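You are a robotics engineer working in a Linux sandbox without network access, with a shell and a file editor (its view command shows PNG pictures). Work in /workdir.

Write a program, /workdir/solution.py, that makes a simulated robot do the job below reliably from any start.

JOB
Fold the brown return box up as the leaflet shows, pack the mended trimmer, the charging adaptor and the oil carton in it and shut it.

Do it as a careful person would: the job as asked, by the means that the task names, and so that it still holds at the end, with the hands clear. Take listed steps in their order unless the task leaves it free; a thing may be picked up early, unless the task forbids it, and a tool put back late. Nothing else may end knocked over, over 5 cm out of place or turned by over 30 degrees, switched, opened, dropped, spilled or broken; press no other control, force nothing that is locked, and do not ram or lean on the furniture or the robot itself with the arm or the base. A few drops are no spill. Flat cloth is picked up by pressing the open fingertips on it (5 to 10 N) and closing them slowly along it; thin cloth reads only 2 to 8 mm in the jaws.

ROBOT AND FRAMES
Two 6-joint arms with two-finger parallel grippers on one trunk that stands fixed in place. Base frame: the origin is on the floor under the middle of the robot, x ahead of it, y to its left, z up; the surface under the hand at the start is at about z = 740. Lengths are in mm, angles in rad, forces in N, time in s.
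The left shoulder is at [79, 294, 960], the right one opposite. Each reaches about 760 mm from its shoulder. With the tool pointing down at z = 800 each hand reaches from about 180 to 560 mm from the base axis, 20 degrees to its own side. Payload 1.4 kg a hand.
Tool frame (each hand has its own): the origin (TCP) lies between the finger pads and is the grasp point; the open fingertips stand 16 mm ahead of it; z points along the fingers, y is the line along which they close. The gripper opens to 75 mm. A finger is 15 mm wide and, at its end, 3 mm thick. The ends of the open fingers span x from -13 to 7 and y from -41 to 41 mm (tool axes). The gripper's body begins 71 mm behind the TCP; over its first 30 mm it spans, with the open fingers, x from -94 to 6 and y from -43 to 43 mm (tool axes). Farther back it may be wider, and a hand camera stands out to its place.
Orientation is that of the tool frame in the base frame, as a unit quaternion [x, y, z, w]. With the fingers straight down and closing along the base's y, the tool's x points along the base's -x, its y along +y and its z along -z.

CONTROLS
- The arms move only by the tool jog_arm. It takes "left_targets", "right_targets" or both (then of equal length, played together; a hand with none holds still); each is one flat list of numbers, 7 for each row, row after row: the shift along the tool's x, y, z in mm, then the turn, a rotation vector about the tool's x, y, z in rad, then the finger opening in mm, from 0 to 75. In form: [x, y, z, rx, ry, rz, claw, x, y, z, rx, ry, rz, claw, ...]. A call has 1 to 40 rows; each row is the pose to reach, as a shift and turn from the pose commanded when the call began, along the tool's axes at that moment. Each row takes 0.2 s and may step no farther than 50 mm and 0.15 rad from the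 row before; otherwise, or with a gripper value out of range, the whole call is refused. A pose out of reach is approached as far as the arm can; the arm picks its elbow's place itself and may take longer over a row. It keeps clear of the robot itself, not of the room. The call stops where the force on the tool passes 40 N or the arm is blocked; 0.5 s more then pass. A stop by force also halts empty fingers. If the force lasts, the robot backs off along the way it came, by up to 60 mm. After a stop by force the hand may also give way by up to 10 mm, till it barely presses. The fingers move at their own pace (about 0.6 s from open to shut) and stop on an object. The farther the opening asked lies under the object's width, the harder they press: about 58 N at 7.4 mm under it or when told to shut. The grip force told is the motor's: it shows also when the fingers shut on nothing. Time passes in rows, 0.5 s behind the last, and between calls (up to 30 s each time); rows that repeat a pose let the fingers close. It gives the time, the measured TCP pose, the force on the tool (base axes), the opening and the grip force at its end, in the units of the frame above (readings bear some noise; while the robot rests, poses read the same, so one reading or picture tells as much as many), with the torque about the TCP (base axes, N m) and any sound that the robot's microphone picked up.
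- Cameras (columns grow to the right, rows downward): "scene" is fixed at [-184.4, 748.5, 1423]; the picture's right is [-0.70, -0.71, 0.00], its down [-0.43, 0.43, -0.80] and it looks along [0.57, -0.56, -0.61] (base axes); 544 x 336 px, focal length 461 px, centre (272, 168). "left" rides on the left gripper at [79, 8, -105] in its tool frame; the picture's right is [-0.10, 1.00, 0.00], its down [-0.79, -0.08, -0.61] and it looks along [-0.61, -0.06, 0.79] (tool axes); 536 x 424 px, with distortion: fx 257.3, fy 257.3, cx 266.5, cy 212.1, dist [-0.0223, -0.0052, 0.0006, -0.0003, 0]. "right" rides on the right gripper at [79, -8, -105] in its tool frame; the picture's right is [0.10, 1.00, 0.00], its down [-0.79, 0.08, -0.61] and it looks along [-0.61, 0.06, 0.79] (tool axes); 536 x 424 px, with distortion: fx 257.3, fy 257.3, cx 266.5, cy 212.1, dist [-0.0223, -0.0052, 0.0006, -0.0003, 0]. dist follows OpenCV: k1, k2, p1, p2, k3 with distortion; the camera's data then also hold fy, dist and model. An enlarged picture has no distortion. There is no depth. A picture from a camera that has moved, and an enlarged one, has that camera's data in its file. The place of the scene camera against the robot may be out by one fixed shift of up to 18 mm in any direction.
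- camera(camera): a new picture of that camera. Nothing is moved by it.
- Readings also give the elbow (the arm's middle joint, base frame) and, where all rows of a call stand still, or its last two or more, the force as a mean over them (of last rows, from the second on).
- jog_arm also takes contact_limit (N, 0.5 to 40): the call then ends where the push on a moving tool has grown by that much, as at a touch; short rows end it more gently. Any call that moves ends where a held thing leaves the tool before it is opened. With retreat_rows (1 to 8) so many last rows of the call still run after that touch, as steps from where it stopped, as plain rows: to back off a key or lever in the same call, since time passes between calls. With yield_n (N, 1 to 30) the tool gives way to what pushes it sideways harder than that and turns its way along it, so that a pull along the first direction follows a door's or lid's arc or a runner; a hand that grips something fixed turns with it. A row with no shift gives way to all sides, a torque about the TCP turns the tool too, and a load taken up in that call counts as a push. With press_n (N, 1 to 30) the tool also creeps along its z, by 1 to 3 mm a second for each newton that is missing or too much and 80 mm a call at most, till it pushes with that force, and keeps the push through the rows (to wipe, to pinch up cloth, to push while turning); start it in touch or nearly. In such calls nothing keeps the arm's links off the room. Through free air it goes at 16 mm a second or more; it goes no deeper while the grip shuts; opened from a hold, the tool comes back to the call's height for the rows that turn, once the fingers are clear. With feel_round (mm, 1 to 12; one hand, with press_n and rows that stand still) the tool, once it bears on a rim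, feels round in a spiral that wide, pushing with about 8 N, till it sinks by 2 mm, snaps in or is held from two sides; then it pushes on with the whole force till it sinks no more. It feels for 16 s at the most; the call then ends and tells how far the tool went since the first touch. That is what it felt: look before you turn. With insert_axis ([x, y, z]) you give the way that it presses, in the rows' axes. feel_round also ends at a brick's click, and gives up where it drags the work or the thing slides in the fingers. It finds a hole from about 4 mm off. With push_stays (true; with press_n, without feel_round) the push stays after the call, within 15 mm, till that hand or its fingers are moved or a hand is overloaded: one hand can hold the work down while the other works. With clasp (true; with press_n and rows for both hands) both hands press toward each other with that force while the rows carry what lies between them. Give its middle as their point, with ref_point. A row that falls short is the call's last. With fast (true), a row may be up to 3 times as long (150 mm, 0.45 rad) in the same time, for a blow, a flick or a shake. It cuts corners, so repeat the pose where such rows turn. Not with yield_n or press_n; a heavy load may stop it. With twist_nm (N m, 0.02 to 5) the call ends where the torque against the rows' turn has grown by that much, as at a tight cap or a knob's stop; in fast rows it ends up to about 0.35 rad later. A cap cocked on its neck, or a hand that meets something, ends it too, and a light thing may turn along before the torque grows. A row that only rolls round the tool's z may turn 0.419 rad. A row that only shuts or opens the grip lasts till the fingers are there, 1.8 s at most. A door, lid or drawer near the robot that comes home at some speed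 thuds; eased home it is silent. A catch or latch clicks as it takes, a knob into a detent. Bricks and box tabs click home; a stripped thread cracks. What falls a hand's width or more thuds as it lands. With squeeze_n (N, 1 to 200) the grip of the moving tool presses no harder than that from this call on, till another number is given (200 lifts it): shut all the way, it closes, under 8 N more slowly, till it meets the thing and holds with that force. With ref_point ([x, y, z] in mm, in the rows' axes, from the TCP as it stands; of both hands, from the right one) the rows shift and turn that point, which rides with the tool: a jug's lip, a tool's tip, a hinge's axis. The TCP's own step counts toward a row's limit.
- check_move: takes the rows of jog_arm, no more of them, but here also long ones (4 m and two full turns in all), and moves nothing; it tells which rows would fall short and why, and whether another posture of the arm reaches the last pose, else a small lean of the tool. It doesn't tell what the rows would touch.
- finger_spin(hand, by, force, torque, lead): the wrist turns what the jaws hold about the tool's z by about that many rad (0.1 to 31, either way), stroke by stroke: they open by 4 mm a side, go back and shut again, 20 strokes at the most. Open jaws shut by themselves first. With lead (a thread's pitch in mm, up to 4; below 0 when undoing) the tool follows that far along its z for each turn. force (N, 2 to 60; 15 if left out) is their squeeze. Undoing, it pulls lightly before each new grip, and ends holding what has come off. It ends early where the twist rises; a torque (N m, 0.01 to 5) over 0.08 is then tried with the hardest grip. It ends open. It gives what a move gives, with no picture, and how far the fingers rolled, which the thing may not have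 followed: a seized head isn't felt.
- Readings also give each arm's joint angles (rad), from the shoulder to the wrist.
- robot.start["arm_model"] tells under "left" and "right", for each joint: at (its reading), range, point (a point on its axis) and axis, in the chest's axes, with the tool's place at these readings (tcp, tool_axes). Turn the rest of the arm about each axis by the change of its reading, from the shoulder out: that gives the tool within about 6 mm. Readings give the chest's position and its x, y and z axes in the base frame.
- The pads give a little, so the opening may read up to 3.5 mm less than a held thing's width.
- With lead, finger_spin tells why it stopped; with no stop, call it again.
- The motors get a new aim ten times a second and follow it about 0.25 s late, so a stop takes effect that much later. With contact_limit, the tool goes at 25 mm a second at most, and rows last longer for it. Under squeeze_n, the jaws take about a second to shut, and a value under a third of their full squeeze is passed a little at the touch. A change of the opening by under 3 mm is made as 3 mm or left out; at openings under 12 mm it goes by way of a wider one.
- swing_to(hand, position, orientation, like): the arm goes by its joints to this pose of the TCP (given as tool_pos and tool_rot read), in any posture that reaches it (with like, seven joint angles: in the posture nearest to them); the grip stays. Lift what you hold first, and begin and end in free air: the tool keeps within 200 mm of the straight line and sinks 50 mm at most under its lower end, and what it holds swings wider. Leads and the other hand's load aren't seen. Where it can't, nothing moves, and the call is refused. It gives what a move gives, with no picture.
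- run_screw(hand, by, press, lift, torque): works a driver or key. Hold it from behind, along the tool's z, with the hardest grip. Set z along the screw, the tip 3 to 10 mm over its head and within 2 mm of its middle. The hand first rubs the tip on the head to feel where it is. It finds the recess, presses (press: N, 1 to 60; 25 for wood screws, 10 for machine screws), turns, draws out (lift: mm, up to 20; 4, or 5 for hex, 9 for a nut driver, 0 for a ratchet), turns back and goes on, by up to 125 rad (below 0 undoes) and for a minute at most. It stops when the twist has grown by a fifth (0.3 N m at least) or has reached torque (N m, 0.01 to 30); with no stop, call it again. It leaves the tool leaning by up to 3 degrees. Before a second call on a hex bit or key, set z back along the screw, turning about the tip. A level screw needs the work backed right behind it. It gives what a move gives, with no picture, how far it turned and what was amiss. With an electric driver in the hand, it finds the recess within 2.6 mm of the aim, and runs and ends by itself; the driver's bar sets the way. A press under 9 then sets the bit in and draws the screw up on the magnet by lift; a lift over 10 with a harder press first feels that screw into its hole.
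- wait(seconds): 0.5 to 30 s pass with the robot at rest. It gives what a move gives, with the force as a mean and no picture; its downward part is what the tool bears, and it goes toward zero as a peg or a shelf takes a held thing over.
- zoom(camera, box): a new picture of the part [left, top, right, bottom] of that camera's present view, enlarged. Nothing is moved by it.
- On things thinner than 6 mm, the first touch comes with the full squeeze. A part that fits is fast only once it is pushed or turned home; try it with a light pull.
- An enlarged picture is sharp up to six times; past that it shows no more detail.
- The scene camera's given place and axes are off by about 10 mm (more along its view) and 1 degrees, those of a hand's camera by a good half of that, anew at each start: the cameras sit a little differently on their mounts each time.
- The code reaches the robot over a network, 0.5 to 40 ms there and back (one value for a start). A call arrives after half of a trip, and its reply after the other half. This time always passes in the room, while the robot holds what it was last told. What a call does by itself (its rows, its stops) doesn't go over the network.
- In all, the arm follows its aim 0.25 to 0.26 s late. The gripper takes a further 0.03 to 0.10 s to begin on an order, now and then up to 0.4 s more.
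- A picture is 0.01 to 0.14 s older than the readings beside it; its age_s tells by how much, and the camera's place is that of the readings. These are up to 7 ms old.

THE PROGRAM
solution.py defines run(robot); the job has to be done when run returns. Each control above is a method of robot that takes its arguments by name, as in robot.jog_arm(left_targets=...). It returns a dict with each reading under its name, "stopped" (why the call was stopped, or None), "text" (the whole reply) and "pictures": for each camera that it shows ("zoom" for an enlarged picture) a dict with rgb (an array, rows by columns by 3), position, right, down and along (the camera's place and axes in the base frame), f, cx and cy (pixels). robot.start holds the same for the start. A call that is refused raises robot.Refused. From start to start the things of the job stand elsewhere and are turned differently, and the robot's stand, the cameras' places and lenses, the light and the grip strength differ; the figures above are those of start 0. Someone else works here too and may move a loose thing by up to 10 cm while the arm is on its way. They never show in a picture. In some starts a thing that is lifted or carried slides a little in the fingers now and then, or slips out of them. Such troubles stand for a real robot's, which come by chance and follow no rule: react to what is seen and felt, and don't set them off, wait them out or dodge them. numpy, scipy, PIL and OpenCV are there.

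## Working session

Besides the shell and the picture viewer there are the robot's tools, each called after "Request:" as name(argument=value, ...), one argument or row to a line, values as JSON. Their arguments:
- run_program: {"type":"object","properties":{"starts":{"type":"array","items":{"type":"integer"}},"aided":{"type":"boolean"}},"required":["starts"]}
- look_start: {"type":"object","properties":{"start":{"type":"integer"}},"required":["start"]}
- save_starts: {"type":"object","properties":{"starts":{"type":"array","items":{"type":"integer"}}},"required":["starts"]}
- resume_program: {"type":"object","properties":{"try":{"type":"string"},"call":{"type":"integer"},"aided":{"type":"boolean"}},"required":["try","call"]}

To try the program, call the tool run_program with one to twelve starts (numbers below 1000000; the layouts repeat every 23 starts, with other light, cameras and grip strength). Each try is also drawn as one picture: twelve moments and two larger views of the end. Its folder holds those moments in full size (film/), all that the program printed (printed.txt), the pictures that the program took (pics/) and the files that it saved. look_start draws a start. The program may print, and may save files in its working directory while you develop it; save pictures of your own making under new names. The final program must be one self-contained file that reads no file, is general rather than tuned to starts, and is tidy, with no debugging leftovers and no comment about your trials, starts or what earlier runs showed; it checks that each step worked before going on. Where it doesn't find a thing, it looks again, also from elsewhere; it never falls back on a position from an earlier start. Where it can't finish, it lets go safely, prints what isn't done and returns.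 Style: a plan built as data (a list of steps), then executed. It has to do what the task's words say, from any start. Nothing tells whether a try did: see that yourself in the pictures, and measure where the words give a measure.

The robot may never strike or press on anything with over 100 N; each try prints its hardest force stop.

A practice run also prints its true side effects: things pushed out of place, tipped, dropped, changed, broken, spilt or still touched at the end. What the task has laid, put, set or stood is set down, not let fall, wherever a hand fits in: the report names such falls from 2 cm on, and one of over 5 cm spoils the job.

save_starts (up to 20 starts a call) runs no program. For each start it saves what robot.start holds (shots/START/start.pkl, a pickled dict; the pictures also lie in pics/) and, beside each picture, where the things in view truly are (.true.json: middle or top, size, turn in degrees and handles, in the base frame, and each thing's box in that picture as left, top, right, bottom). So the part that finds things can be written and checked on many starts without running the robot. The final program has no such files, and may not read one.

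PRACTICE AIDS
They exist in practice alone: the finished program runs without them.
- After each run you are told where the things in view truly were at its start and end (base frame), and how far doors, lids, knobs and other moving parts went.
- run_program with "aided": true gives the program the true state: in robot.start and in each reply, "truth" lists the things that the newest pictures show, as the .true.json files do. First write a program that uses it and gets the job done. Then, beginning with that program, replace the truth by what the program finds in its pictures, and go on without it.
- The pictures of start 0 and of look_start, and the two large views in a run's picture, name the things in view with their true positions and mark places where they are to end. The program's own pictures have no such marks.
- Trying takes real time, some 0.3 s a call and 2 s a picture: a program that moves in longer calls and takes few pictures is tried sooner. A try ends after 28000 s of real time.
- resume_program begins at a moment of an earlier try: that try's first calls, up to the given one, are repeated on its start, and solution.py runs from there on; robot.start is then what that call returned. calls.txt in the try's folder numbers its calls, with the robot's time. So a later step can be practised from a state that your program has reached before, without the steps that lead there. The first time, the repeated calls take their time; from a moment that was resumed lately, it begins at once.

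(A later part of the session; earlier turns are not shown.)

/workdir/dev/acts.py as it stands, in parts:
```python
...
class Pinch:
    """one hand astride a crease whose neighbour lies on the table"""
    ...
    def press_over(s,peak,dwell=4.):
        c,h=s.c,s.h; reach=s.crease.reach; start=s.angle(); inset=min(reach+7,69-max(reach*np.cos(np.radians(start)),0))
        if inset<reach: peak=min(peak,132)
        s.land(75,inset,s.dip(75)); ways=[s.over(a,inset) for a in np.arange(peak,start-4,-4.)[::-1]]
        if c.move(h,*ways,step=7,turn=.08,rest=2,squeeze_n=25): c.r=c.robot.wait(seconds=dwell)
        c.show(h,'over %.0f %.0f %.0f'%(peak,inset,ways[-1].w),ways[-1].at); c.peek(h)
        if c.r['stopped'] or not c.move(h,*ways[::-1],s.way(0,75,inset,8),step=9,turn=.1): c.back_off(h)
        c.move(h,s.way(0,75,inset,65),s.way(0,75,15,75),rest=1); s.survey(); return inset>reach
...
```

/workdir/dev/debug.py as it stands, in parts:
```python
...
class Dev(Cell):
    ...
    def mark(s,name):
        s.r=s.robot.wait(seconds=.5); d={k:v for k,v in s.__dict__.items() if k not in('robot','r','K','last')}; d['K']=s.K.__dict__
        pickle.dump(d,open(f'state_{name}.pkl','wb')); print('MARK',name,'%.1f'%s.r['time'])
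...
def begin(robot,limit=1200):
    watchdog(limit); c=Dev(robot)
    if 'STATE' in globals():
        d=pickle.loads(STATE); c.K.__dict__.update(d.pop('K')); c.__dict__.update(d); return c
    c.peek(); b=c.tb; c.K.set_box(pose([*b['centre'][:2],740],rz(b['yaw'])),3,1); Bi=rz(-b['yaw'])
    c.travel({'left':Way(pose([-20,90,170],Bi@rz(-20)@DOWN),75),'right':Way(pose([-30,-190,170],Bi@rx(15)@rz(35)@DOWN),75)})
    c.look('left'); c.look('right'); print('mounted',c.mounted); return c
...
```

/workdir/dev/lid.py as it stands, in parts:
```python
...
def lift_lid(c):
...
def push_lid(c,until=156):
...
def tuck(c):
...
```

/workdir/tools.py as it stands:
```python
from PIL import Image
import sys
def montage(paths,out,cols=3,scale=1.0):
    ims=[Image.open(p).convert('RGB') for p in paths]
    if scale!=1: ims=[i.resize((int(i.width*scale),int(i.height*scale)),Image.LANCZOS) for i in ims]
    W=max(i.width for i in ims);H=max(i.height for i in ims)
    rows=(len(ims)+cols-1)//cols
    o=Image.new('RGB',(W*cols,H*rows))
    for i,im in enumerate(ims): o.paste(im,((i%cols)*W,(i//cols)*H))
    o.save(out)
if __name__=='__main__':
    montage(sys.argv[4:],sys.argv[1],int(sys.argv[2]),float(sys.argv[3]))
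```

View /workdir/tmp/a.png

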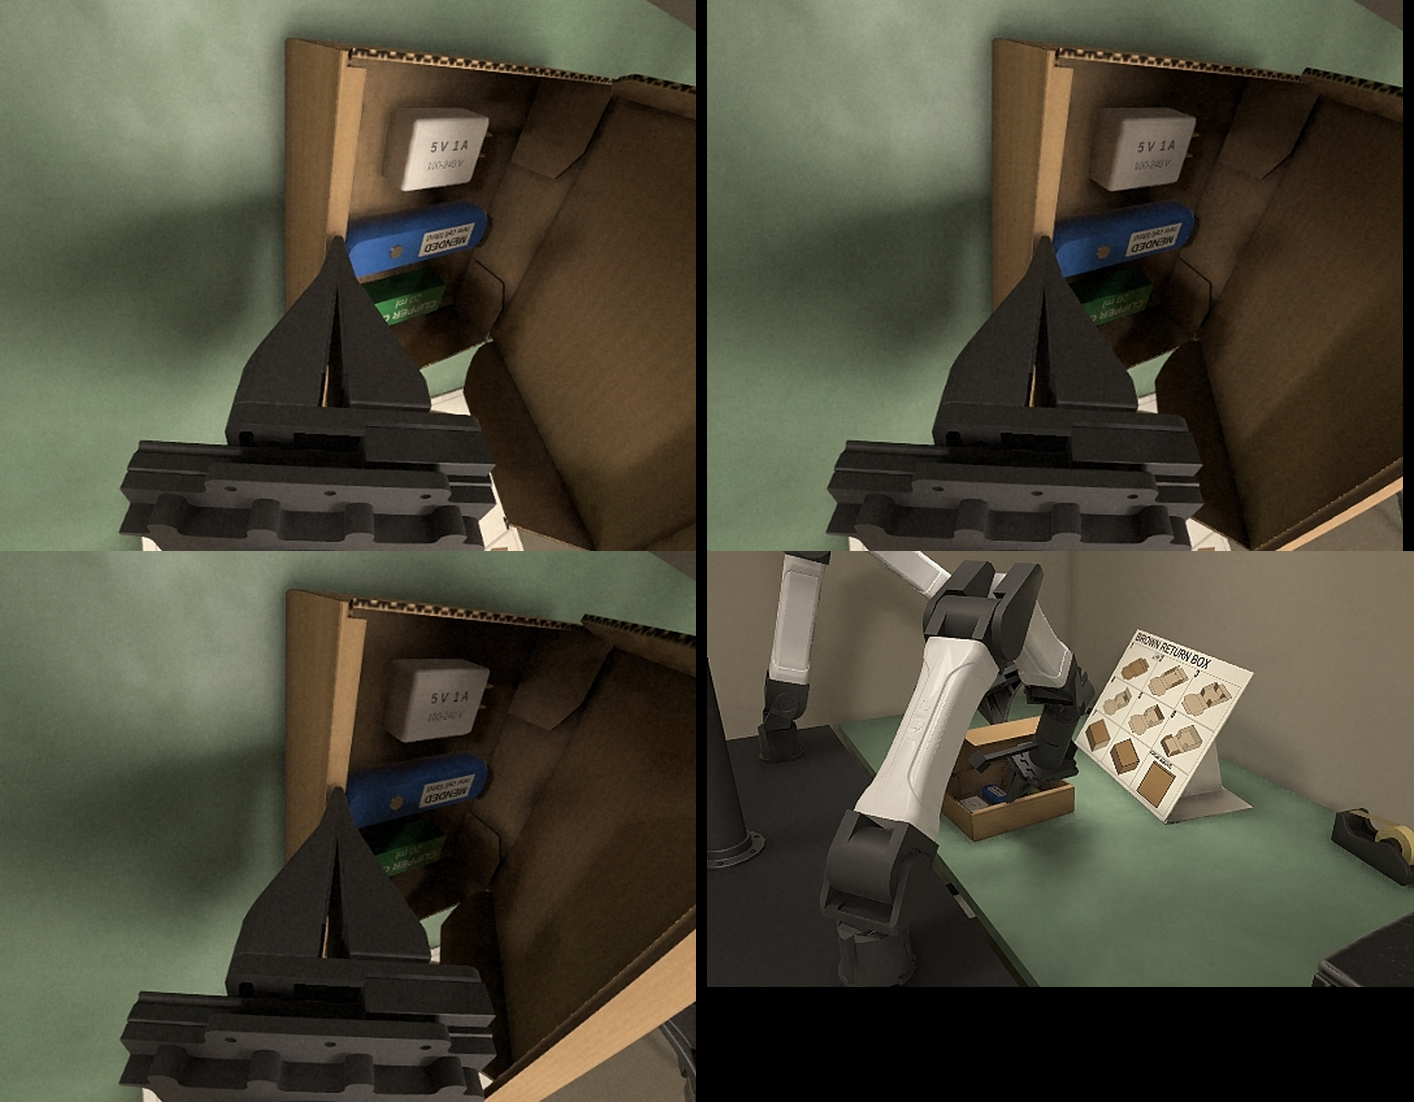

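```bash
cd /workdir; cat dev/acts.py; cat b.sh r.sh p.sh dry.py vt.py
```

```text
SOFT,KEEP=10.5,.645
def peak_for(rest): return rest/KEEP+SOFT
Crease=namedtuple('Crease','name point out reach spots')
CREASES={c.name:c for c in (
    Crease('far',np.array([101.5,0,0]),EU,51.5,(0,30,-30,60,-60)),
    Crease('near',np.array([-101.5,0,0]),-EU,51.5,(0,30,-30,60,-60)),
    Crease('inner',np.array([0,-144.4,0]),-EV,48.8,(0,20,-20)),
    Crease('flap',np.array([0,301,0]),EV,42.3,(0,30,-30,60,-60)),
    Crease('far wing',np.array([97.5,0,0]),EU,42.5,(225,205,250)),
    Crease('near wing',np.array([-97.5,0,0]),-EU,42.5,(225,205,250)))}
def family(name): return [n for n,p in PANELS.items() if name in (n,p[0])]
def spot(crease,along): return crease.point+np.abs(np.cross(UP,crease.out))*along
def pinch_way(crease,along,side,tilt,roll,w,height=CARD+.4,press=None,inset=4.):
    """the inner fingertip beside the crease, the jaws across it"""
    a=np.radians(roll); R=frame(crease.out*np.sin(a)-UP*np.cos(a),side*crease.out)@ry(-tilt)
    at=(1.5 if tilt==0 else 7 if tilt>0 else -4,-side*w/2,16)
    return Way(placed(spot(crease,along)-crease.out*inset+UP*height,R,at),w,None if press is None else -UP*press,at)
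def press_force(roll,most=17.): return min(most,6.8/np.sin(np.radians(max(roll,1))))
class Pinch:
    """one hand astride a crease whose neighbour lies on the table"""
    def __init__(s,c,name,roll=44.):
        s.c,s.name,s.crease=c,name,CREASES[name]; crease=s.crease; options=[]
        for h,along,side,tilt,most in product(HANDS,crease.spots,(1,-1),(0,12,-12,24,-24,34,-34),(roll,roll-9,roll-16)):
            poses=[(most,4,3,press_force(most),0),(most,crease.reach,3,press_force(most),-4),(-2.5,crease.reach+8,3,17,-5),(-2.5,75,75,None,15),(30,40,3,13,48)]
            options.append((h,[pinch_way(crease,along,side,tilt,*p) for p in poses[:4 if name=='inner' else 5]],abs(tilt)*.5+crease.spots.index(along)*.7+(roll-most)*1.2,(along,side,tilt,most)))
        (s.h,_,_,(*s.grip,s.most)),(o,(park,),_,_)=c.choose(options,skip=family(name))
        c.travel({s.h:s.way(0,75,15,75),o:park}); s.survey()
    def way(s,roll,w,inset,height=CARD+.4,press=None,jaws=None):
        way=pinch_way(s.crease,*s.grip,roll,w,height,press,inset); return way if jaws is None else way._replace(w=jaws)
    def angle(s): return s.c.angles.get(s.name,0.)
    def survey(s): s.c.locate(s.h); print('  SET',s.name,s.angle(),s.c.tell())
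    def dip(s,w,more=0.): return -(np.degrees(CARD/w)+more)/np.cos(np.radians(s.grip[2]))
    def press(s,roll,most=17.): return press_force(np.degrees(np.arccos(np.cos(np.radians(roll))*np.cos(np.radians(s.grip[2]*.8)))),most)
    def land(s,w,inset,dip,press=17.):
        c,h=s.c,s.h; c.move(h,s.way(dip,w,inset,65),s.way(dip,w,inset,14),rest=1); c.look(h)
        off=c.settle(h,s.way(dip,w,inset,11),axes=(1,1,0))
        c.move(h,*[v._replace(T=shifted(v.T,off)) for v in (s.way(dip,w,inset),s.way(dip,w,inset,press=press))],step=8,rest=1)
    def leave(s,roll,inset):
        c,h=s.c,s.h; w=c.width(h); wide=min(max(s.crease.reach+10,w+8),75)
        if c.r['stopped']: c.back_off(h)
        else: c.move(h,*[s.way(roll*(1-k),w+4+k*(wide-w-4),inset,press=8) for k in np.linspace(0,1,8)],s.way(0,wide,inset,9),step=14,turn=.12)
        c.move(h,s.way(0,75,15,75),rest=1); s.survey()
    def take_edge(s):
        """pinches the flat panel between its crease and its edge"""
        c,h=s.c,s.h; reach=s.crease.reach
        for more in (.4,-.5,1.5,2.8):
            dip=s.dip(reach,more); s.land(reach+15,9,s.dip(reach+15,more),12)
            c.move(h,s.way(dip,reach+7,8,press=12),s.way(dip,reach-1.5,0,press=12),rest=4,squeeze_n=18); c.show(h,'draw',s.way(0,c.width(h),0).at)
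            c.move(h,s.way(dip,reach-1,0,press=s.press(0,23),jaws=reach-1.5),rest=1)
            c.move(h,s.way(dip,reach-1,0,press=s.press(0,23),jaws=reach-8),rest=4,squeeze_n=12); c.show(h,'edge',s.way(0,c.width(h),0).at)
            if c.width(h)>reach-4.5: return max(reach-.5-c.width(h),0)
            c.move(h,s.way(0,reach-6,0,press=6,jaws=reach-4),s.way(0,reach-6,0,14),s.way(0,reach+15,9,20),step=14)
        raise Trouble('the %s panel slips from the fingers'%s.name)
    def roll_up(s,dwell=3.):
        c,h=s.c,s.h; start=s.angle(); out=inset=0.; rolls=np.arange(s.most,0,-2.5)[::-1]
        def turn(rolls,**options):
            ways=[s.way(r,w,inset-out*np.cos(np.radians(r)),CARD+.4+out*np.sin(np.radians(r)),s.press(r,most)*(1 if w>8 else .5),jaws) for r in rolls]
            return c.move(h,*ways,turn=.08,**options) and c.width(h)>jaws+1
        if start<9:
            out=s.take_edge(); w=c.width(h); jaws=s.crease.reach-10; most=23
            held=turn(rolls[rolls<24]) and turn(rolls[rolls>=24],squeeze_n=10)
        else:
            inset=np.interp(start,(12,32),(-1,1.5)); span=s.crease.reach*np.cos(np.radians(start))+inset; jaws=0; most=17
            s.land(span+12,inset+1.5,s.dip(span)); c.move(h,s.way(s.dip(span),span-1,inset,press=17,jaws=0),rest=7,squeeze_n=11); c.show(h,'shut',s.way(0,c.width(h),0).at)
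            if c.width(h)<span-8 and start>25:
                inset=1.3; c.move(h,s.way(0,CARD,inset,press=8,jaws=0),rest=7,squeeze_n=55); c.show(h,'clamp',s.way(0,c.width(h),0).at)
            w=c.width(h); held=turn(rolls)
        if held: c.r=c.robot.wait(seconds=dwell)
        c.peek(h,'roll %.0f w %.1f grip %.1f'%(s.most,c.width(h),c.r[h+'_finger_force']))
        s.leave(s.most,max(inset,0))
    def over(s,angle,inset):
        """the outer fingertip on the panel at this angle, the inner one holding the blank down"""
        a=np.radians(angle); most=min(s.most,38.); r=inset*(.62 if most>33 else .53)
        if angle<=92+most:
            roll=np.interp(angle,(85,85+most),(0,most)); b=np.radians(roll); w=inset*np.cos(b)+s.crease.reach*np.cos(a-b)+CARD/2
        else:
            d=np.array([inset+r*np.cos(a)+CARD/2*np.sin(a),r*np.sin(a)-CARD/2*np.cos(a)-CARD/2]); roll=min(np.degrees(np.arctan2(d[1],d[0])),most); b=np.radians(roll)
            w=(inset*np.sin(a)+CARD/2*(1+np.cos(a)))/np.sin(a-b)
        return s.way(roll,min(w,75),inset,press=.9*s.press(roll,15))
    def press_over(s,peak,dwell=4.):
        c,h=s.c,s.h; reach=s.crease.reach; start=s.angle(); inset=min(reach+7,69-max(reach*np.cos(np.radians(start)),0))
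        if inset<reach: peak=min(peak,132)
        s.land(75,inset,s.dip(75)); ways=[s.over(a,inset) for a in np.arange(peak,start-4,-4.)[::-1]]
        if c.move(h,*ways,step=7,turn=.08,rest=2,squeeze_n=25): c.r=c.robot.wait(seconds=dwell)
        c.show(h,'over %.0f %.0f %.0f'%(peak,inset,ways[-1].w),ways[-1].at); c.peek(h)
        if c.r['stopped'] or not c.move(h,*ways[::-1],s.way(0,75,inset,8),step=9,turn=.1): c.back_off(h)
        c.move(h,s.way(0,75,inset,65),s.way(0,75,15,75),rest=1); s.survey(); return inset>reach
def fold_up(c,name,wanted):
    p=Pinch(c,name)
    for _ in range(7):
        if p.angle()>=50: break
        p.roll_up()
    peak=peak_for(wanted)+8
    for _ in range(4):
        before=p.angle()
        if before>=wanted-2.5: return
        if p.press_over(peak): peak=min(peak+max(wanted-p.angle(),0)/KEEP*.8,173)
        if p.angle()<before+2: return
def holds(points,press=15.,w=75.,height=CARD+.4):
    """ways for a hand to hold the blank down with its open fingertips"""
    options=[]
    for h,(i,p),yaw,lean in product(HANDS,enumerate(points),range(-150,181,30),(0,20,-20,36,-36)):
        at=(1.5 if lean==0 else 7 if lean>0 else -4,0,16); way=Way(placed([*p,height],rz(yaw)@DOWN@ry(-lean),at),w,-UP*min(press,press_force(abs(lean))),at)
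        options.append((h,[way,raised(way,85)],i*1.5+abs(lean)*.15,(p,yaw,lean)))
    return options
def hold_down(c,h,way): c.move(h,raised(way,8),step=30); c.move(h,raised(way,0),way,step=8,rest=1)
def let_up(c,h,way): c.move(h,raised(way,0),step=15); c.move(h,raised(way,85))
def slide(c,x,y,yaw,within=(10,3)):
    """draws the blank over the table with two fingertips"""
    goal=pose([x,y,TABLE],rz(yaw))
    for _ in range(4):
        D=inv(c.K.box())@goal; d=twist(D); far=np.hypot(*d[:2])
        if far<within[0] and abs(d[5])<within[1]: return
        options=[(h,[w,up,Way(D@w.T,75,w.F,w.at),Way(D@up.T,75,None,w.at)],cost,note) for h,(w,up),cost,note in holds([(0,20),(0,-20),(-30,0),(0,60)],9)]
        (h,(way,up,end,end_up),_,_),(o,(park,),_,_)=c.choose(options)
        c.travel({h:up,o:park}); c.locate(h); hold_down(c,h,way); D=inv(c.K.box())@goal; start=c.true(h)
        drag=(xf(D@way.T,way.at)-xf(way.T,way.at))/max(far,25)*4
        c.move(h,Way(D@way.T,75,way.F+drag,way.at),step=10,turn=.04,rest=2); c.show(h,'slid')
        c.K.set_box(level(c.true(h)@inv(start)@c.K.box()),3+far*.05,1.5); let_up(c,h,way); c.locate(h); print('  SLID',c.K.x[:3],c.tell())
def level(B): return pose([*B[:2,3],TABLE],rz(np.degrees(np.arctan2(B[1,0]-B[0,1],B[0,0]+B[1,1]))))
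def finger_edges(sign):
    d=np.arange(0,46,3.); return np.concatenate([np.c_[x+0*d,sign*y+0*d,-d] for x in (7,-4-.75*d) for y in (0,3+.15*d)])
def ear_way(ear,side,tilt,roll,lean,angle,height=19.):
    """the inner finger behind the ear at this angle, the outer one backing the side, whose top stands lean mm out"""
    su,sv=np.sign(np.mean(PANELS[ear][3],0)); eu,ev,a,r=su*EU,sv*EV,np.radians(angle),np.radians(roll)
    R=frame(eu*np.sin(r)-UP*np.cos(r),side*eu)@ry(tilt)
    radial,normal=ev*np.cos(a)-eu*np.sin(a),eu*np.cos(a)+ev*np.sin(a)
    back=101.5+CARD/2+np.interp(angle,(100,125),(lean+8,2)); w=30.
    for _ in range(3):
        z=height-w/2*np.sin(r)
        inner,outer=[p[p[:,2]+at<max(47,at+4)] for p,at in ((finger_edges(-side)@R.T,z),(finger_edges(side)@R.T,z+w*np.sin(r)))]
        lead=inner[(inner@(normal+ev*(angle<20))).argmin()]
        tip=eu*(101.5+np.interp(angle,(0,35,60,100),(lean,-6,-6,0)))+ev*83.2+radial*(44-lead@radial)+normal*(CARD/2-(inner@normal).min())+UP*z
        w=float(np.clip((back-(outer@eu).min()-tip@eu)/np.cos(r),0,75))
    at=(0,-side*w/2,16); F=np.interp(angle,(0,15,145),(0,1,3.6))*normal; F[0]*=np.interp(angle,(100,125),(1,0))
    return Way(placed(tip,R,at),w,-F,at)
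def fold_ear(c,ear,wanted=86):
    wall=PANELS[ear][0]; su,sv=np.sign(np.mean(PANELS[ear][3],0)); peak=peak_for(wanted); lean=48*np.cos(np.radians(c.angles[wall])); options=[]
    for h,side,tilt,roll in product(HANDS,(1,-1),(0,12,-12,24,-24,34,-34),(0,10,-10,20)):
        ways=[ear_way(ear,side,tilt,roll,lean,a) for a in (-14,80,145)]; edges=finger_edges(1)@ways[0].T[:3,:3].T; ahead=-sv*edges[:,1]
        slant=ahead[edges[:,2]<25].max()-ahead[::16].max()
        options.append((h,ways+[raised(ways[0],55)],slant*2+abs(tilt)*.1+abs(roll)*.5,(side,tilt,roll,float(lean))))
    spots=[(u,v) for v in ((-30,-115,-165) if sv>0 else (30,115,190,-165)) for u in (0,-su*40)]
    (h,ways,_,grip),(o,(hold,above),_,_)=c.choose(options,holds(spots,15),skip=(ear,wall))
    c.travel({h:ways[-1],o:above}); hold_down(c,o,hold); c.locate(h)
    for _ in range(3):
        start=c.angles.get(ear,0.)-14; first=ear_way(ear,*grip,start)._replace(F=None)
        c.move(h,raised(first,55)); off=c.settle(h,raised(first,40),2,2); c.move(h,first._replace(T=shifted(first.T,off)),step=15)
        path=[ear_way(ear,*grip,a) for a in np.arange(peak,start,-9)[::-1]]
        c.move(h,*path,step=10,rest=22,squeeze_n=60); way=path[-1]; c.show(h,'want %s %.0f'%(xf(way.T,way.at),way.w),way.at); c.peek(h)
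        wide=Way(shifted(way.T,su*EU*(6-(75-way.w)/2)),75); c.move(h,wide,step=5,rest=2); c.move(h,raised(wide,60),step=20,rest=1); c.locate(h); print('  SET',ear,c.tell())
        if c.angles[ear]>wanted-7: break
        if c.angles[ear]>55: peak=min(peak+(wanted-c.angles[ear])/KEEP*.8,168)
    let_up(c,o,hold)
def hem_way(grip,point,roll,w=0.,finger=1):
    """the inner (1) or outer (-1) fingertip at (v, z), the tool leaning out by roll"""
    u,side,tilt=grip; a=np.radians(roll); R=frame(EV*np.sin(a)-UP*np.cos(a),side*EV)@ry(-tilt)
    at=(1.5 if tilt==0 else 7 if tilt>0 else -4,finger*side*w/2,16)
    return Way(placed([u,*point],R,at),w,None,at)
def heading(deg): a=np.radians(deg); return np.array([-np.cos(a),np.sin(a)])
def hem_crease(front,top=12): return np.array([-86.7,CARD/2])+51*heading(front)+6.7*heading(front+top)
def carry(edge,panel,face,depth=12.):
    """where the fingertip is when it carries a panel's edge on its flank, or pushes the panel itself"""
    a=max(panel,face); return edge-heading(a)*depth+heading(a-90)*CARD/2
WEDGE=np.array([(x,k*np.interp(d,(0,28,42),(3,7.5,13.2)),16-d) for d in range(0,31) for x in (7,-4-.75*d) for k in (1,-1)])
def sweep_ways(crease,along,R,start,peak):
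    """the shut fingers carry the panel's edge up by friction, then push its face over"""
    plane=np.array([crease.out,UP]); P=WEDGE@R.T@plane.T; low=(P[:4,1]+.05*P[:4,0]).argmin(); P=P-P[low]
    def along_panel(d): return np.array([np.cos(np.radians(d)),np.sin(np.radians(d))])
    def hinge(d): return np.array([0,CARD/2]) +(0 if crease.name!='inner' else 57.7*along_panel(np.interp(d,(14,40,85,115,145),(0,6,8,8,0)))-[57.7,0])
    def corner(d): return hinge(d)+crease.reach*along_panel(d)+CARD/2*along_panel(d-90)
    depth=min(corner(start)[1],13.); P=P[P[:,1]<depth+1.4]; ways=[]
    def way(p,F=None): return Way(placed(spot(crease,along)+p@plane,R,WEDGE[low]),0.,None if F is None else F@plane,WEDGE[low])
    def place(d):
        n=along_panel(d-90); p=corner(d)-[P[:,0].min(),depth]
        return p if depth<4 or d<60 or ((p+P[:4]-hinge(d))@n).min()>CARD/2 else corner(d)-depth*along_panel(d)-P[(P@n).argmin()]
    clear=np.array([max(corner(start)[0]-(WEDGE@R.T@crease.out-WEDGE[low]@R.T@crease.out)[:56].min(),place(start)[0])+7,place(start)[1]])
    ways=[way(clear+[0,max(60,corner(start)[1]+25)-clear[1]]),way(clear+[0,7]),way(clear,np.array([0,-2.*(depth<4)]))]
    for d in np.linspace(start,peak,int((peak-start)/13)+2):
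        squeeze=5 if depth<4 else np.interp(d,(40,80),(3,0))
        ways.append(way(place(d),-along_panel(d)*squeeze+along_panel(d+90)*np.interp(d-start,(0,15,120),(-1.5*(depth<4),1,3))))
    return ways
def sweep(c,name,peaks,spots):
    crease=CREASES[name]; options=[]; axis=np.cross(UP,crease.out); facing=np.degrees(np.arctan2(*crease.out[1::-1]))
    for h,along,yaw,lean,tilt in product(HANDS,crease.spots[:3],(90,-90,0,45,-45),(0,10,-10,18),(0,14,-14,28,-28)):
        R=rv(axis*np.radians(lean))@rv(crease.out*np.radians(tilt))@rz(facing+yaw)@DOWN; tip=WEDGE[:4]@R.T
        if c.angles.get(name,0)<8 and tip[(tip@crease.out+.05*tip[:,2]).argmin(),2]-tip[:,2].min()>1.2: continue
        ways=sweep_ways(crease,along,R,15,peaks[-1])
        options.append((h,[ways[i] for i in (3,-1,len(ways)//2+1,0)],abs(tilt)*.15+abs(lean-8)*.2+(yaw%90)*.1+crease.spots.index(along),(along,R,yaw,lean,tilt)))
    (h,ways,_,(along,R,*_)),(o,(hold,above),_,_)=c.choose(options,holds(spots),skip=family(name))
    c.travel({h:raised(ways[-1],20)._replace(w=75),o:above}); hold_down(c,o,hold); c.locate(h)
    for peak in peaks:
        ways=sweep_ways(crease,along,R,c.angles.get(name,0.),peak); c.move(h,ways[0],rest=2,squeeze_n=55)
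        push=c.follow(h,ways[1:2],within=1.5); push=c.follow(h,ways[2:],push,step=10); c.r=c.robot.wait(seconds=4); c.peek(h)
        free=ways[-1]._replace(F=None); back=[Way(shifted(free.T,crease.out*out+UP*up),0) for out,up in ((15,25),(45,50))] if peak>90 else []
        c.move(h,*back,raised(ways[0],20),step=15,rest=1); c.locate(h); print('  SET',name,c.tell())
    let_up(c,o,hold)
def wall_stroke(grip,start,roll=42):
    """the outer finger scoops the front wall up, the inner one then rolls the hem down inside it"""
    def tip(f): return np.maximum(carry(hem_crease(f,0),f,90-roll),[-999,2])
    first=tip(start)+heading(-roll)*8 if start>15 else np.array([-160,2.])
    ways=[hem_way(grip,p,roll,75,-1) for p in (first+heading(90-roll*(start>15))*65,np.maximum(first,[-999,2]))]
    for f in np.linspace(start,88,int((88-start)/13)+2):
        ways.append(hem_way(grip,tip(f),np.interp(f,(62,88),(roll,35)),np.interp(f,(62,88),(75,46)),-1))
    for d in range(180,256,15):
        p=hem_crease(90,np.interp(d,(180,255),(8,30)))+41*heading(d)+heading(d-90)*CARD/2; r=np.interp(d,(180,225,255),(25,8,0))
        ways.append(hem_way(grip,p,r,(p[0]+88)/np.cos(np.radians(r))))
    return ways
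HEM=('front','top','inner','near front ear','far front ear')
def rim_way(grip,z=57.5,press=None):
    """the shut fingertips on the rim of the double wall"""
    u,yaw,lean=grip; R=ry(np.sign(u)*lean)@rz(yaw)@DOWN
    return Way(placed([u,-80.5,z],R),0.,None if press is None else -UP*press)
def lift_hem(c):
    p=Pinch(c,'inner')
    for _ in range(4):
        if p.angle()>=10.5: break
        p.roll_up()
def crease_hem(c): sweep(c,'inner',[145],[(0,25),(0,45),(-30,35),(30,35),(0,60)])
def raise_wall(c):
    strokes,rims=[],[]
    for h,u,side,tilt in product(HANDS,(55,-55,35,-35),(1,-1),(12,24,34)):
        grip=(u,side,tilt); ways=wall_stroke(grip,c.angles.get('front',0.))
        if side*u<0: strokes.append((h,ways[:2]+ways[:1:-3][::-1],tilt*.1+abs(u)*.05,grip))
    for h,u,yaw,lean in product(HANDS,(60,-60,80,-80),range(-150,181,30),(0,10)):
        grip=(u,yaw,lean); rims.append((h,[rim_way(grip,57.5,28),rim_way(grip,120)],lean*.3+abs(u)*.02+6*abs(np.cos(np.radians(yaw))),grip))
    strokes=[o for _,_,o in c.ranked(strokes,c.obstacles(HEM),keep=24)]
    (h,_,_,grip),(o,_,_,rim)=c.choose([(h,ways[-1:],cost,grip) for h,ways,cost,grip in strokes],rims,skip=HEM,both=True)
    (h,ways,_,_),(o,(hold,above),_,_)=c.choose([s for s in strokes if (s[0],s[3])==(h,grip)],holds([(0,25),(0,45),(-30,35),(30,35),(0,60)]),skip=HEM)
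    c.travel({h:raised(ways[0],20),o:above}); hold_down(c,o,hold); c.locate(h); ways=wall_stroke(grip,c.angles.get('front',0.)); c.move(h,ways[0])
    push=c.follow(h,ways[1:],most=15,step=10,turn=.08,squeeze_n=55)
    last=hem_way(grip,(-78.5,20),0,10.); c.move(h,last._replace(w=3,F=push*.5),rest=5); c.show(h,'pinch',last.at); c.peek(h); c.follow(h,[last],push*.5); c.show(h,'loose',last.at); c.peek(h)
    c.angles.update(front=90,top=54,inner=126); let_up(c,o,hold); c.travel({o:rim_way(rim,120)._replace(w=75)}); c.locate(o); c.grips=h,o,grip,rim; c.mark('pinched')
def press_rim(c):
    h,o,grip,rim=c.grips; last=hem_way(grip,(-78.5,20),0,10.)
    c.move(o,rim_way(rim,100),rest=2,squeeze_n=55); push=c.follow(o,[rim_way(rim,66)],within=1.)*(1,1,0)
    for f in (6,12,17,22,26,30):
        way=rim_way(rim,57.5-f*.12,f); c.move(o,way._replace(F=way.F+push),step=5,rest=6); c.show(o,'down %d'%f); c.peek(o); c.peek(h); c.show(h,'',last.at)
    c.move(o,rim_way(rim,62),step=8); c.move(o,rim_way(rim,120)._replace(w=75)); c.peek(o); c.peek(h)
    c.move(h,last._replace(w=30),rest=2); c.move(h,raised(last._replace(w=30),80)); c.peek(h); c.peek()
#!/bin/bash
cd /workdir/dev; cat kin.py see.py track.py cell.py acts.py debug.py "$@" > ../solution.py; python3 -m py_compile ../solution.py
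#!/bin/bash
# r.sh RUN MARK X.py : build with the saved state
cd /workdir; d=$(ls -d runs/$1* | head -1); f=$(find $d -name state_$2.pkl | head -1)
python3 -c "print('STATE='+repr(open('$f','rb').read()))" > dev/_state.py
./b.sh _state.py $3; echo $d; t=$(grep "MARK $2 " $d/log.txt | cut -d' ' -f3); awk -v t=$t '$4=="wait" && $2>t-0.75 && $2<t+0.2' $d/calls.txt
#!/bin/bash
cd /workdir; d=${D:-$(ls -d runs/* | sort | tail -1)}; cut -c1-${1:-220} $d/log.txt
import sys,os,pickle,numpy as np
from vt import trueB,truth
s_=int(sys.argv[1]); src=open('/workdir/solution.py').read(); start_=pickle.load(open(f'shots/{s_}/start.pkl','rb')); truth_=truth(s_)
os.makedirs('tmp/dry',exist_ok=True); os.chdir('tmp/dry'); N={}; exec(src,N); N['print']=print; globals().update({k:v for k,v in N.items() if k not in('print','truth')})
if len(sys.argv)>2: truth_['']['centre'][:2]=map(float,sys.argv[2:4]); truth_['']['yaw']=float(sys.argv[4])
class Mock:
    def __init__(m): m.start=dict(start_); m.r=dict(start_,stopped=None,text=''); m.n=0
    def T(m,h): return pose(m.r[h+'_tool_pos'],Rot.from_quat(m.r[h+'_tool_rot']).as_matrix())
    def put(m,h,T,w): m.r[h+'_tool_pos']=T[:3,3]; m.r[h+'_tool_rot']=Rot.from_matrix(T[:3,:3]).as_quat(); m.r[h+'_width']=w
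    def jog_arm(m,**k):
        m.n+=1; T0={h:m.T(h) for h in HANDS}; T=dict(T0); w={h:m.r[h+'_width'] for h in HANDS}; rows={h:np.reshape(k[h+'_targets'],(-1,7)) for h in HANDS if h+'_targets' in k}; worst=[99,99,99]
        for i in range(len(list(rows.values())[0])):
            for h in rows: r=rows[h][i]; T[h]=T0[h]@pose(r[:3],rv(r[3:6])); w[h]=r[6]
            worst=np.minimum(worst,[gap(T['left'],w['left'],T['right'],w['right']),min(bodygap(h,T[h],w[h]) for h in rows),min(margin(h,T[h]) for h in rows)])
        if worst[0]<6 or worst[1]<4 or worst[2]<2:
            f=sys._getframe().f_back
            while f.f_back and f.f_code.co_name in('play','move','move_both','settle'): f=f.f_back
            print('!!!',f.f_code.co_name,src.split('\n')[f.f_lineno-1].strip()[:70],'| gap,body,margin',worst.round())
        m.r=dict(m.r)
        for h in HANDS: m.put(h,T[h],w[h] if 'squeeze_n' not in k else 46)
        return m.r
    def wait(m,**k): return m.r
    def zoom(m,**k): return {}
def picture(c,h): c.tb=truth_['']; c.seen={}; c.T=truth_
Dev.picture=picture; Dev.look=lambda c,h,*a,**k: picture(c,h) or True; Dev.show=lambda *a,**k:None; Dev.peek=lambda c,*a,**k:picture(c,0); Dev.snap=lambda *a:None
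_leave=Pinch.leave
def leave(p,roll,inset): p.c.angles[p.name]=min(p.c.angles.get(p.name,0)+33,85); _leave(p,roll,inset)
Pinch.leave=leave
def locate(c,h,*a):
    f=sys._getframe().f_back; picture(c,h)
    if f.f_code.co_name=='fold_ear' and 'wide' in f.f_locals: c.angles[f.f_locals['ear']]=86
Dev.locate=locate
N['DRY']=True; M=Mock()
if 'STATE' in N:
    d=pickle.loads(N['STATE'])
    for h in HANDS: M.put(h,d['cmd'][h],d['w'][h])
    M.start=M.r
N['run'](M); print('dry ok',M.n)
import json, numpy as np, cv2
from PIL import Image
def load(p):
    d=json.load(open(p+'.json')); d={k:(np.array(v) if isinstance(v,list) else v) for k,v in d.items()}
    d['rgb']=np.array(Image.open(p+'.png').convert('RGB')); return d
def camT(p):
    T=np.eye(4); R=np.c_[p['right'],p['down'],p['along']]; u,s,vt=np.linalg.svd(R); T[:3,:3]=u@vt; T[:3,3]=p['position']; return T
def proj(p,X,T=None):
    T=camT(p) if T is None else T
    c=(X-T[:3,3])@T[:3,:3]; x=c[...,0]/c[...,2]; y=c[...,1]/c[...,2]
    if 'dist' in p:
        k1,k2,p1,p2,k3=p['dist']; r2=np.minimum(x*x+y*y,4); f=1+k1*r2+k2*r2*r2
        x,y=x*f+2*p1*x*y+p2*(r2+2*x*x),y*f+p1*(r2+2*y*y)+2*p2*x*y
    return np.stack([p['f']*x+p['cx'],p.get('fy',p['f'])*y+p['cy']],-1)
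def rect(ps,B,T=None,s=2.5,ur=(-170,170),vr=(-210,360),z=2.5):
    v,u=np.meshgrid(np.arange(vr[0],vr[1],1/s),np.arange(ur[0],ur[1],1/s))
    X=np.stack([u,v,u*0+z],-1)@B[:3,:3].T+B[:3,3]
    out=np.zeros(u.shape+(3,),np.uint8)
    for p in ps:
        q=(proj(p,X,T)-0.5).astype(np.float32); h,w=p['rgb'].shape[:2]
        im=cv2.remap(p['rgb'],q[...,0],q[...,1],cv2.INTER_CUBIC)
        m=(q[...,0]>2)&(q[...,0]<w-3)&(q[...,1]>2)&(q[...,1]<h-3); out[m]=im[m]
    return out
def truth(s):
    T={}
    for c in ['scene','left','right']:
        for t in json.load(open(f'/workdir/shots/{s}/pics/000_{c}.true.json'))['things']: T[t['name'].replace('brown return box','').strip()]=t
    return T
def trueB(s):
    T=truth(s); b=T['']; yaw=np.radians(b['yaw'])
    if 'back wall' in T and 'inner wall' in T:
        d=np.array(T['back wall']['centre'])-np.array(T['inner wall']['centre']); yaw=np.arctan2(d[1],d[0])-np.pi/2
    B=np.eye(4);B[:2,:2]=[[np.cos(yaw),-np.sin(yaw)],[np.sin(yaw),np.cos(yaw)]];B[:3,3]=[b['centre'][0],b['centre'][1],740]; return B
```

```bash
cd /workdir; cat > dev/e32.py <<'E'
def run(robot):
    c=begin(robot); c.tracing=False
    for n in ('far wing','near wing'):
        p=Pinch(c,n); p.press_over(168)
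    c.mark('wings'); lift_lid(c); c.mark('lifted')
    push_lid(c,146); c.mark('ajar')
    if c.angles['lid']>47 or 'DRY' in globals(): tuck(c)
E
cat dev/lid.py dev/e32.py > dev/_x.py; ./r.sh 060 creased _x.py; timeout 300 python3 dry.py 13 401 148 3 | tail -15
```

```text
runs/060_start13
846 1233.7 s wait
  plan left [225, 1, 0, 44.0] | None spare 17 0.7s
  SET far wing 82.8 box 401,148,1 y3 t0 
  SET far wing 82.8 
  plan left [205, 1, -12, 44.0] | None spare -6 1.2s
  SET near wing 76.7 
  SET near wing 76.7 
MARK wings 0.0
  plan left [1, -1, 235, 0, 48] | (-30, 1, 0, 27) spare 23 0.2s
MARK lifted 0.0
(0, 0, 42, 34, 12) -0.11033287775978096
MARK ajar 0.0
MARK shut 0.0
dry ok 54
```

Request:
resume_program(
  try="060_start13",
  call=846,
  aided=true,
)

```text
start 13: the program ran to its end; ended at 1412 s after 128 calls; force stops 0; side effects: return box flap is still touched; picture: runs/062_start13/film.png
truly, at the start (base frame, mm): brown return box middle [415.0, 76.0, 741.0], turned -4.0 degrees; mended trimmer middle [373.0, -177.0, 752.0], turned -173.0 degrees; brown return box inside top [415.0, 77.0, 743.0], turned -4.0 degrees; charging adaptor middle [474.0, -297.0, 752.0], turned 2.0 degrees; oil carton middle [589.0, -210.0, 752.0], turned 174.0 degrees; brown return box left side middle [288.0, 85.0, 741.0], turned to 0.0 degrees (shut 90.0, open 0.0); brown return box left back ear middle [296.0, 196.0, 741.0], turned to 0.0 degrees (shut 90.0, open 0.0); brown return box left front ear middle [280.0, -28.0, 741.0], turned to -0.0 degrees (shut 90.0, open 0.0); brown return box back wall middle [423.0, 188.0, 741.0], turned to -0.0 degrees (shut 90.0, open 0.0); brown return box front wall middle [407.0, -36.0, 741.0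], turned to -0.0 degrees (shut 90.0, open 0.0); brown return box wall top middle [405.0, -65.0, 741.0], turned to -0.0 degrees (shut 90.0, open 0.0); brown return box inner wall middle [403.0, -93.0, 741.0], turned to -0.0 degrees (shut 90.0, open 0.0); brown return box right side middle [542.0, 67.0, 741.0], turned to 0.0 degrees (shut 90.0, open 0.0); brown return box left lid wing middle [314.0, 306.0, 741.0], turned to 0.0 degrees (shut 90.0, open 0.0); brown return box lid middle [430.0, 294.0, 741.0], turned to 0.0 degrees (shut 90.0, open 0.0); brown return box right back ear middle [549.0, 178.0, 741.0], turned to 0.0 degrees (shut 90.0, open 0.0)
truly, at the end (base frame, mm): brown return box middle [395.0, 154.0, 741.0], turned 3.0 degrees; mended trimmer middle [396.0, 146.0, 755.0], turned -86.0 degrees; charging adaptor middle [337.0, 151.0, 755.0], turned 94.0 degrees; oil carton middle [452.0, 155.0, 755.0], turned -87.0 degrees; brown return box lid flap middle [395.0, 148.0, 929.0], turned to 39.0 degrees (shut 90.0, open 0.0); brown return box lid middle [392.0, 214.0, 856.0], turned to 57.0 degrees (shut 90.0, open 0.0); brown return box wall top middle [400.0, 71.0, 793.0], turned to 75.6 degrees (shut 90.0, open 0.0); brown return box right lid wing middle [488.0, 201.0, 847.0], turned to 95.5 degrees (shut 90.0, open 0.0); brown return box left lid wing middle [296.0, 191.0, 847.0], turned to 90.3 degrees (shut 90.0, open 0.0); brown return box inner wall middle [399.0, 75.0, 769.0], turned to 103.4 degrees (shut 90.0, open 0.0); brown return box front wall middle [400.0, 68.0, 767.0], turned to 89.6 degrees (shut 90.0, open 0.0); brown return box right side middle [497.0, 160.0, 767.0], turned to 89.0 degrees (shut 90.0, open 0.0); brown return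 box left side middle [293.0, 149.0, 767.0], turned to 89.0 degrees (shut 90.0, open 0.0); brown return box right back ear middle [464.0, 243.0, 767.0], turned to 87.9 degrees (shut 90.0, open 0.0); brown return box back wall middle [390.0, 251.0, 765.0], turned to 67.5 degrees (shut 90.0, open 0.0); brown return box left back ear middle [317.0, 235.0, 767.0], turned to 87.9 degrees (shut 90.0, open 0.0)
truly, parts that move: brown return box left side turns from 90 (shut) to 0 (open) degrees: 0 at the start, 0 to 89.1 on the way, 89 at the end; brown return box left back ear turns from 90 (shut) to 0 (open) degrees: 0 at the start, 0 to 90.8 on the way, 87.9 at the end; brown return box left front ear turns from 90 (shut) to 0 (open) degrees: -0 at the start, -0 to 90.8 on the way, 89.6 at the end; brown return box back wall turns from 90 (shut) to 0 (open) degrees: -0 at the start, -0 to 90.5 on the way, 67.5 at the end; brown return box front wall turns from 90 (shut) to 0 (open) degrees: -0 at the start, -0 to 90.5 on the way, 89.6 at the end; brown return box wall top turns from 90 (shut) to 0 (open) degrees: -0 at the start, -0 to 77.5 on the way, 75.6 at the end; brown return box inner wall turns from 90 (shut) to 0 (open) degrees: -0 at the start, -0 to 103.4 on the way, 103.4 at the end; brown return box right side turns from 90 (shut) to 0 (open) degrees: 0 at the start, 0 to 89 on the way, 89 at the end
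```

```bash
cd /workdir; ./p.sh 170 | grep -v '^\[' | grep -v BAD | grep -v 'PEEK  t[0-9]* $'; ls $(ls -d runs/* | sort | tail -1)/pics | grep png | tail -30 | tr '\n' ' '
```

```text
  plan left [225, 1, 0, 44.0] | None spare 17 0.7s
  SET far wing 82.8 
    over 168 50 21 l tip [ 43. 225.  -2.] F [ 0. -1. 10.] w 22.0 g 0
  PEEK  t1256 box 399,147,2 y4 t0 fw=163
  SET far wing 96.5 box 398,147,1 y5 t0 fw=96
  plan left [225, -1, -24, 35.0] | None spare -3 1.3s
  SET near wing 76.6 
    over 168 50 21 l tip [-63. 223.   1.] F [ 2. -1. 12.] w 20.4 g 0
  PEEK  t1285 box 397,147,2 y5 t0 nw=154
  SET near wing 90.7 box 398,148,1 y5 t0 nw=91
MARK wings 1293.5
  plan left [1, -1, 235, 0, 48] | (-30, 1, 0, 27) spare 20 0.2s
    hold r tip [-33. -84.  50.] F [ 2. -2. 14.] w 0.0 g 39
    grip l tip [ 97. 234.   7.] F [ 1. -0.  1.] w 2.6 g 18
  PEEK  t1323 box 398,149,2 y5 t0 lid=6 fbe=86 back=49
  PEEK  t1326 box 398,149,1 y5 t0 lid=-1 fbe=84 back=21
  PEEK  t1328 back=17
MARK lifted 1330.1
(0, 0, 48, 34, 12) -0.14483156502925176
  PEEK 86+34 push [-0.  -1.9 -0.2] t1350 lid=26 back=90 fbe=90
  PEEK 85+46 push [-0.  -1.9 -1. ] t1351 lid=37
  PEEK 87+57 push [ 0.  -2.  -1.9] t1352 lid=51
MARK ajar 1353.6
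  PEEK  t1357 inner=102 nbe=90
  PEEK open t1365 box 399,129,1 y3 t0 flap=76 lid=55
  PEEK 28 66 [-0.8  1.  -0.1] w70 t1367 flap=87 lid=67 back=84
  PEEK 25 88 [-0.2  0.5  0.9] w63 t1370 box 394,146,1 y3 t0 lid=72
  PEEK 22 104 [0.1 0.7 0.6] w56 t1372 box 394,151,1 y3 t0 lid=74
  PEEK 17 104 [0.1 0.6 0.6] w56 t1373 box 395,153,1 y3 t0 lid=78 back=86
  PEEK 12 101 [ 0.7  1.1 -6.5] w56 t1376 box 395,154,1 y3 t0 
  PEEK in t1384 top=76 flap=51 lid=85
  PEEK pressed t1386 flap=15 lid=89
MARK shut 1386.5
  PEEK  t1390 box 395,155,1 y3 t0 flap=35 lid=87
  PEEK  t1412 box 395,154,1 y3 t0 flap=39 lid=57 fbe=88 back=68 nbe=88
1032_scene.png 1036_scene.png 1037_right.png 1040_scene.png 1041_right.png 914_left.png 916_left.png 924_left.png 927_left.png 929_left.png 931_left.png 937_left.png 940_left.png 944_right.png 951_right.png 952_left.png 960_scene.png 962_scene.png 964_scene.png 966_scene.png 967_left.png 970_scene.png 972_scene.png 980_scene.png 981_right.png 983_scene.png 984_right.png 986_scene.png 987_right.png 991_right.png 
```

```bash
cd /workdir; d=runs/062_start13/pics; ls $d | grep png | sort -n | tail -26 | tr '\n' ' '; python3 tools.py tmp/a.png 3 1.0 $(ls $d | grep right.png | sort -n | tail -9 | sed "s#^#$d/#"); python3 tools.py tmp/b.png 3 1.0 $(ls $d | grep scene.png | sort -n | tail -9 | sed "s#^#$d/#")
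```

```text
980_scene.png 981_right.png 983_scene.png 984_right.png 986_scene.png 987_right.png 991_right.png 1000_scene.png 1001_right.png 1004_scene.png 1005_right.png 1009_scene.png 1010_right.png 1012_scene.png 1013_right.png 1015_scene.png 1016_right.png 1020_scene.png 1021_right.png 1029_scene.png 1030_right.png 1032_scene.png 1036_scene.png 1037_right.png 1040_scene.png 1041_right.png 
```

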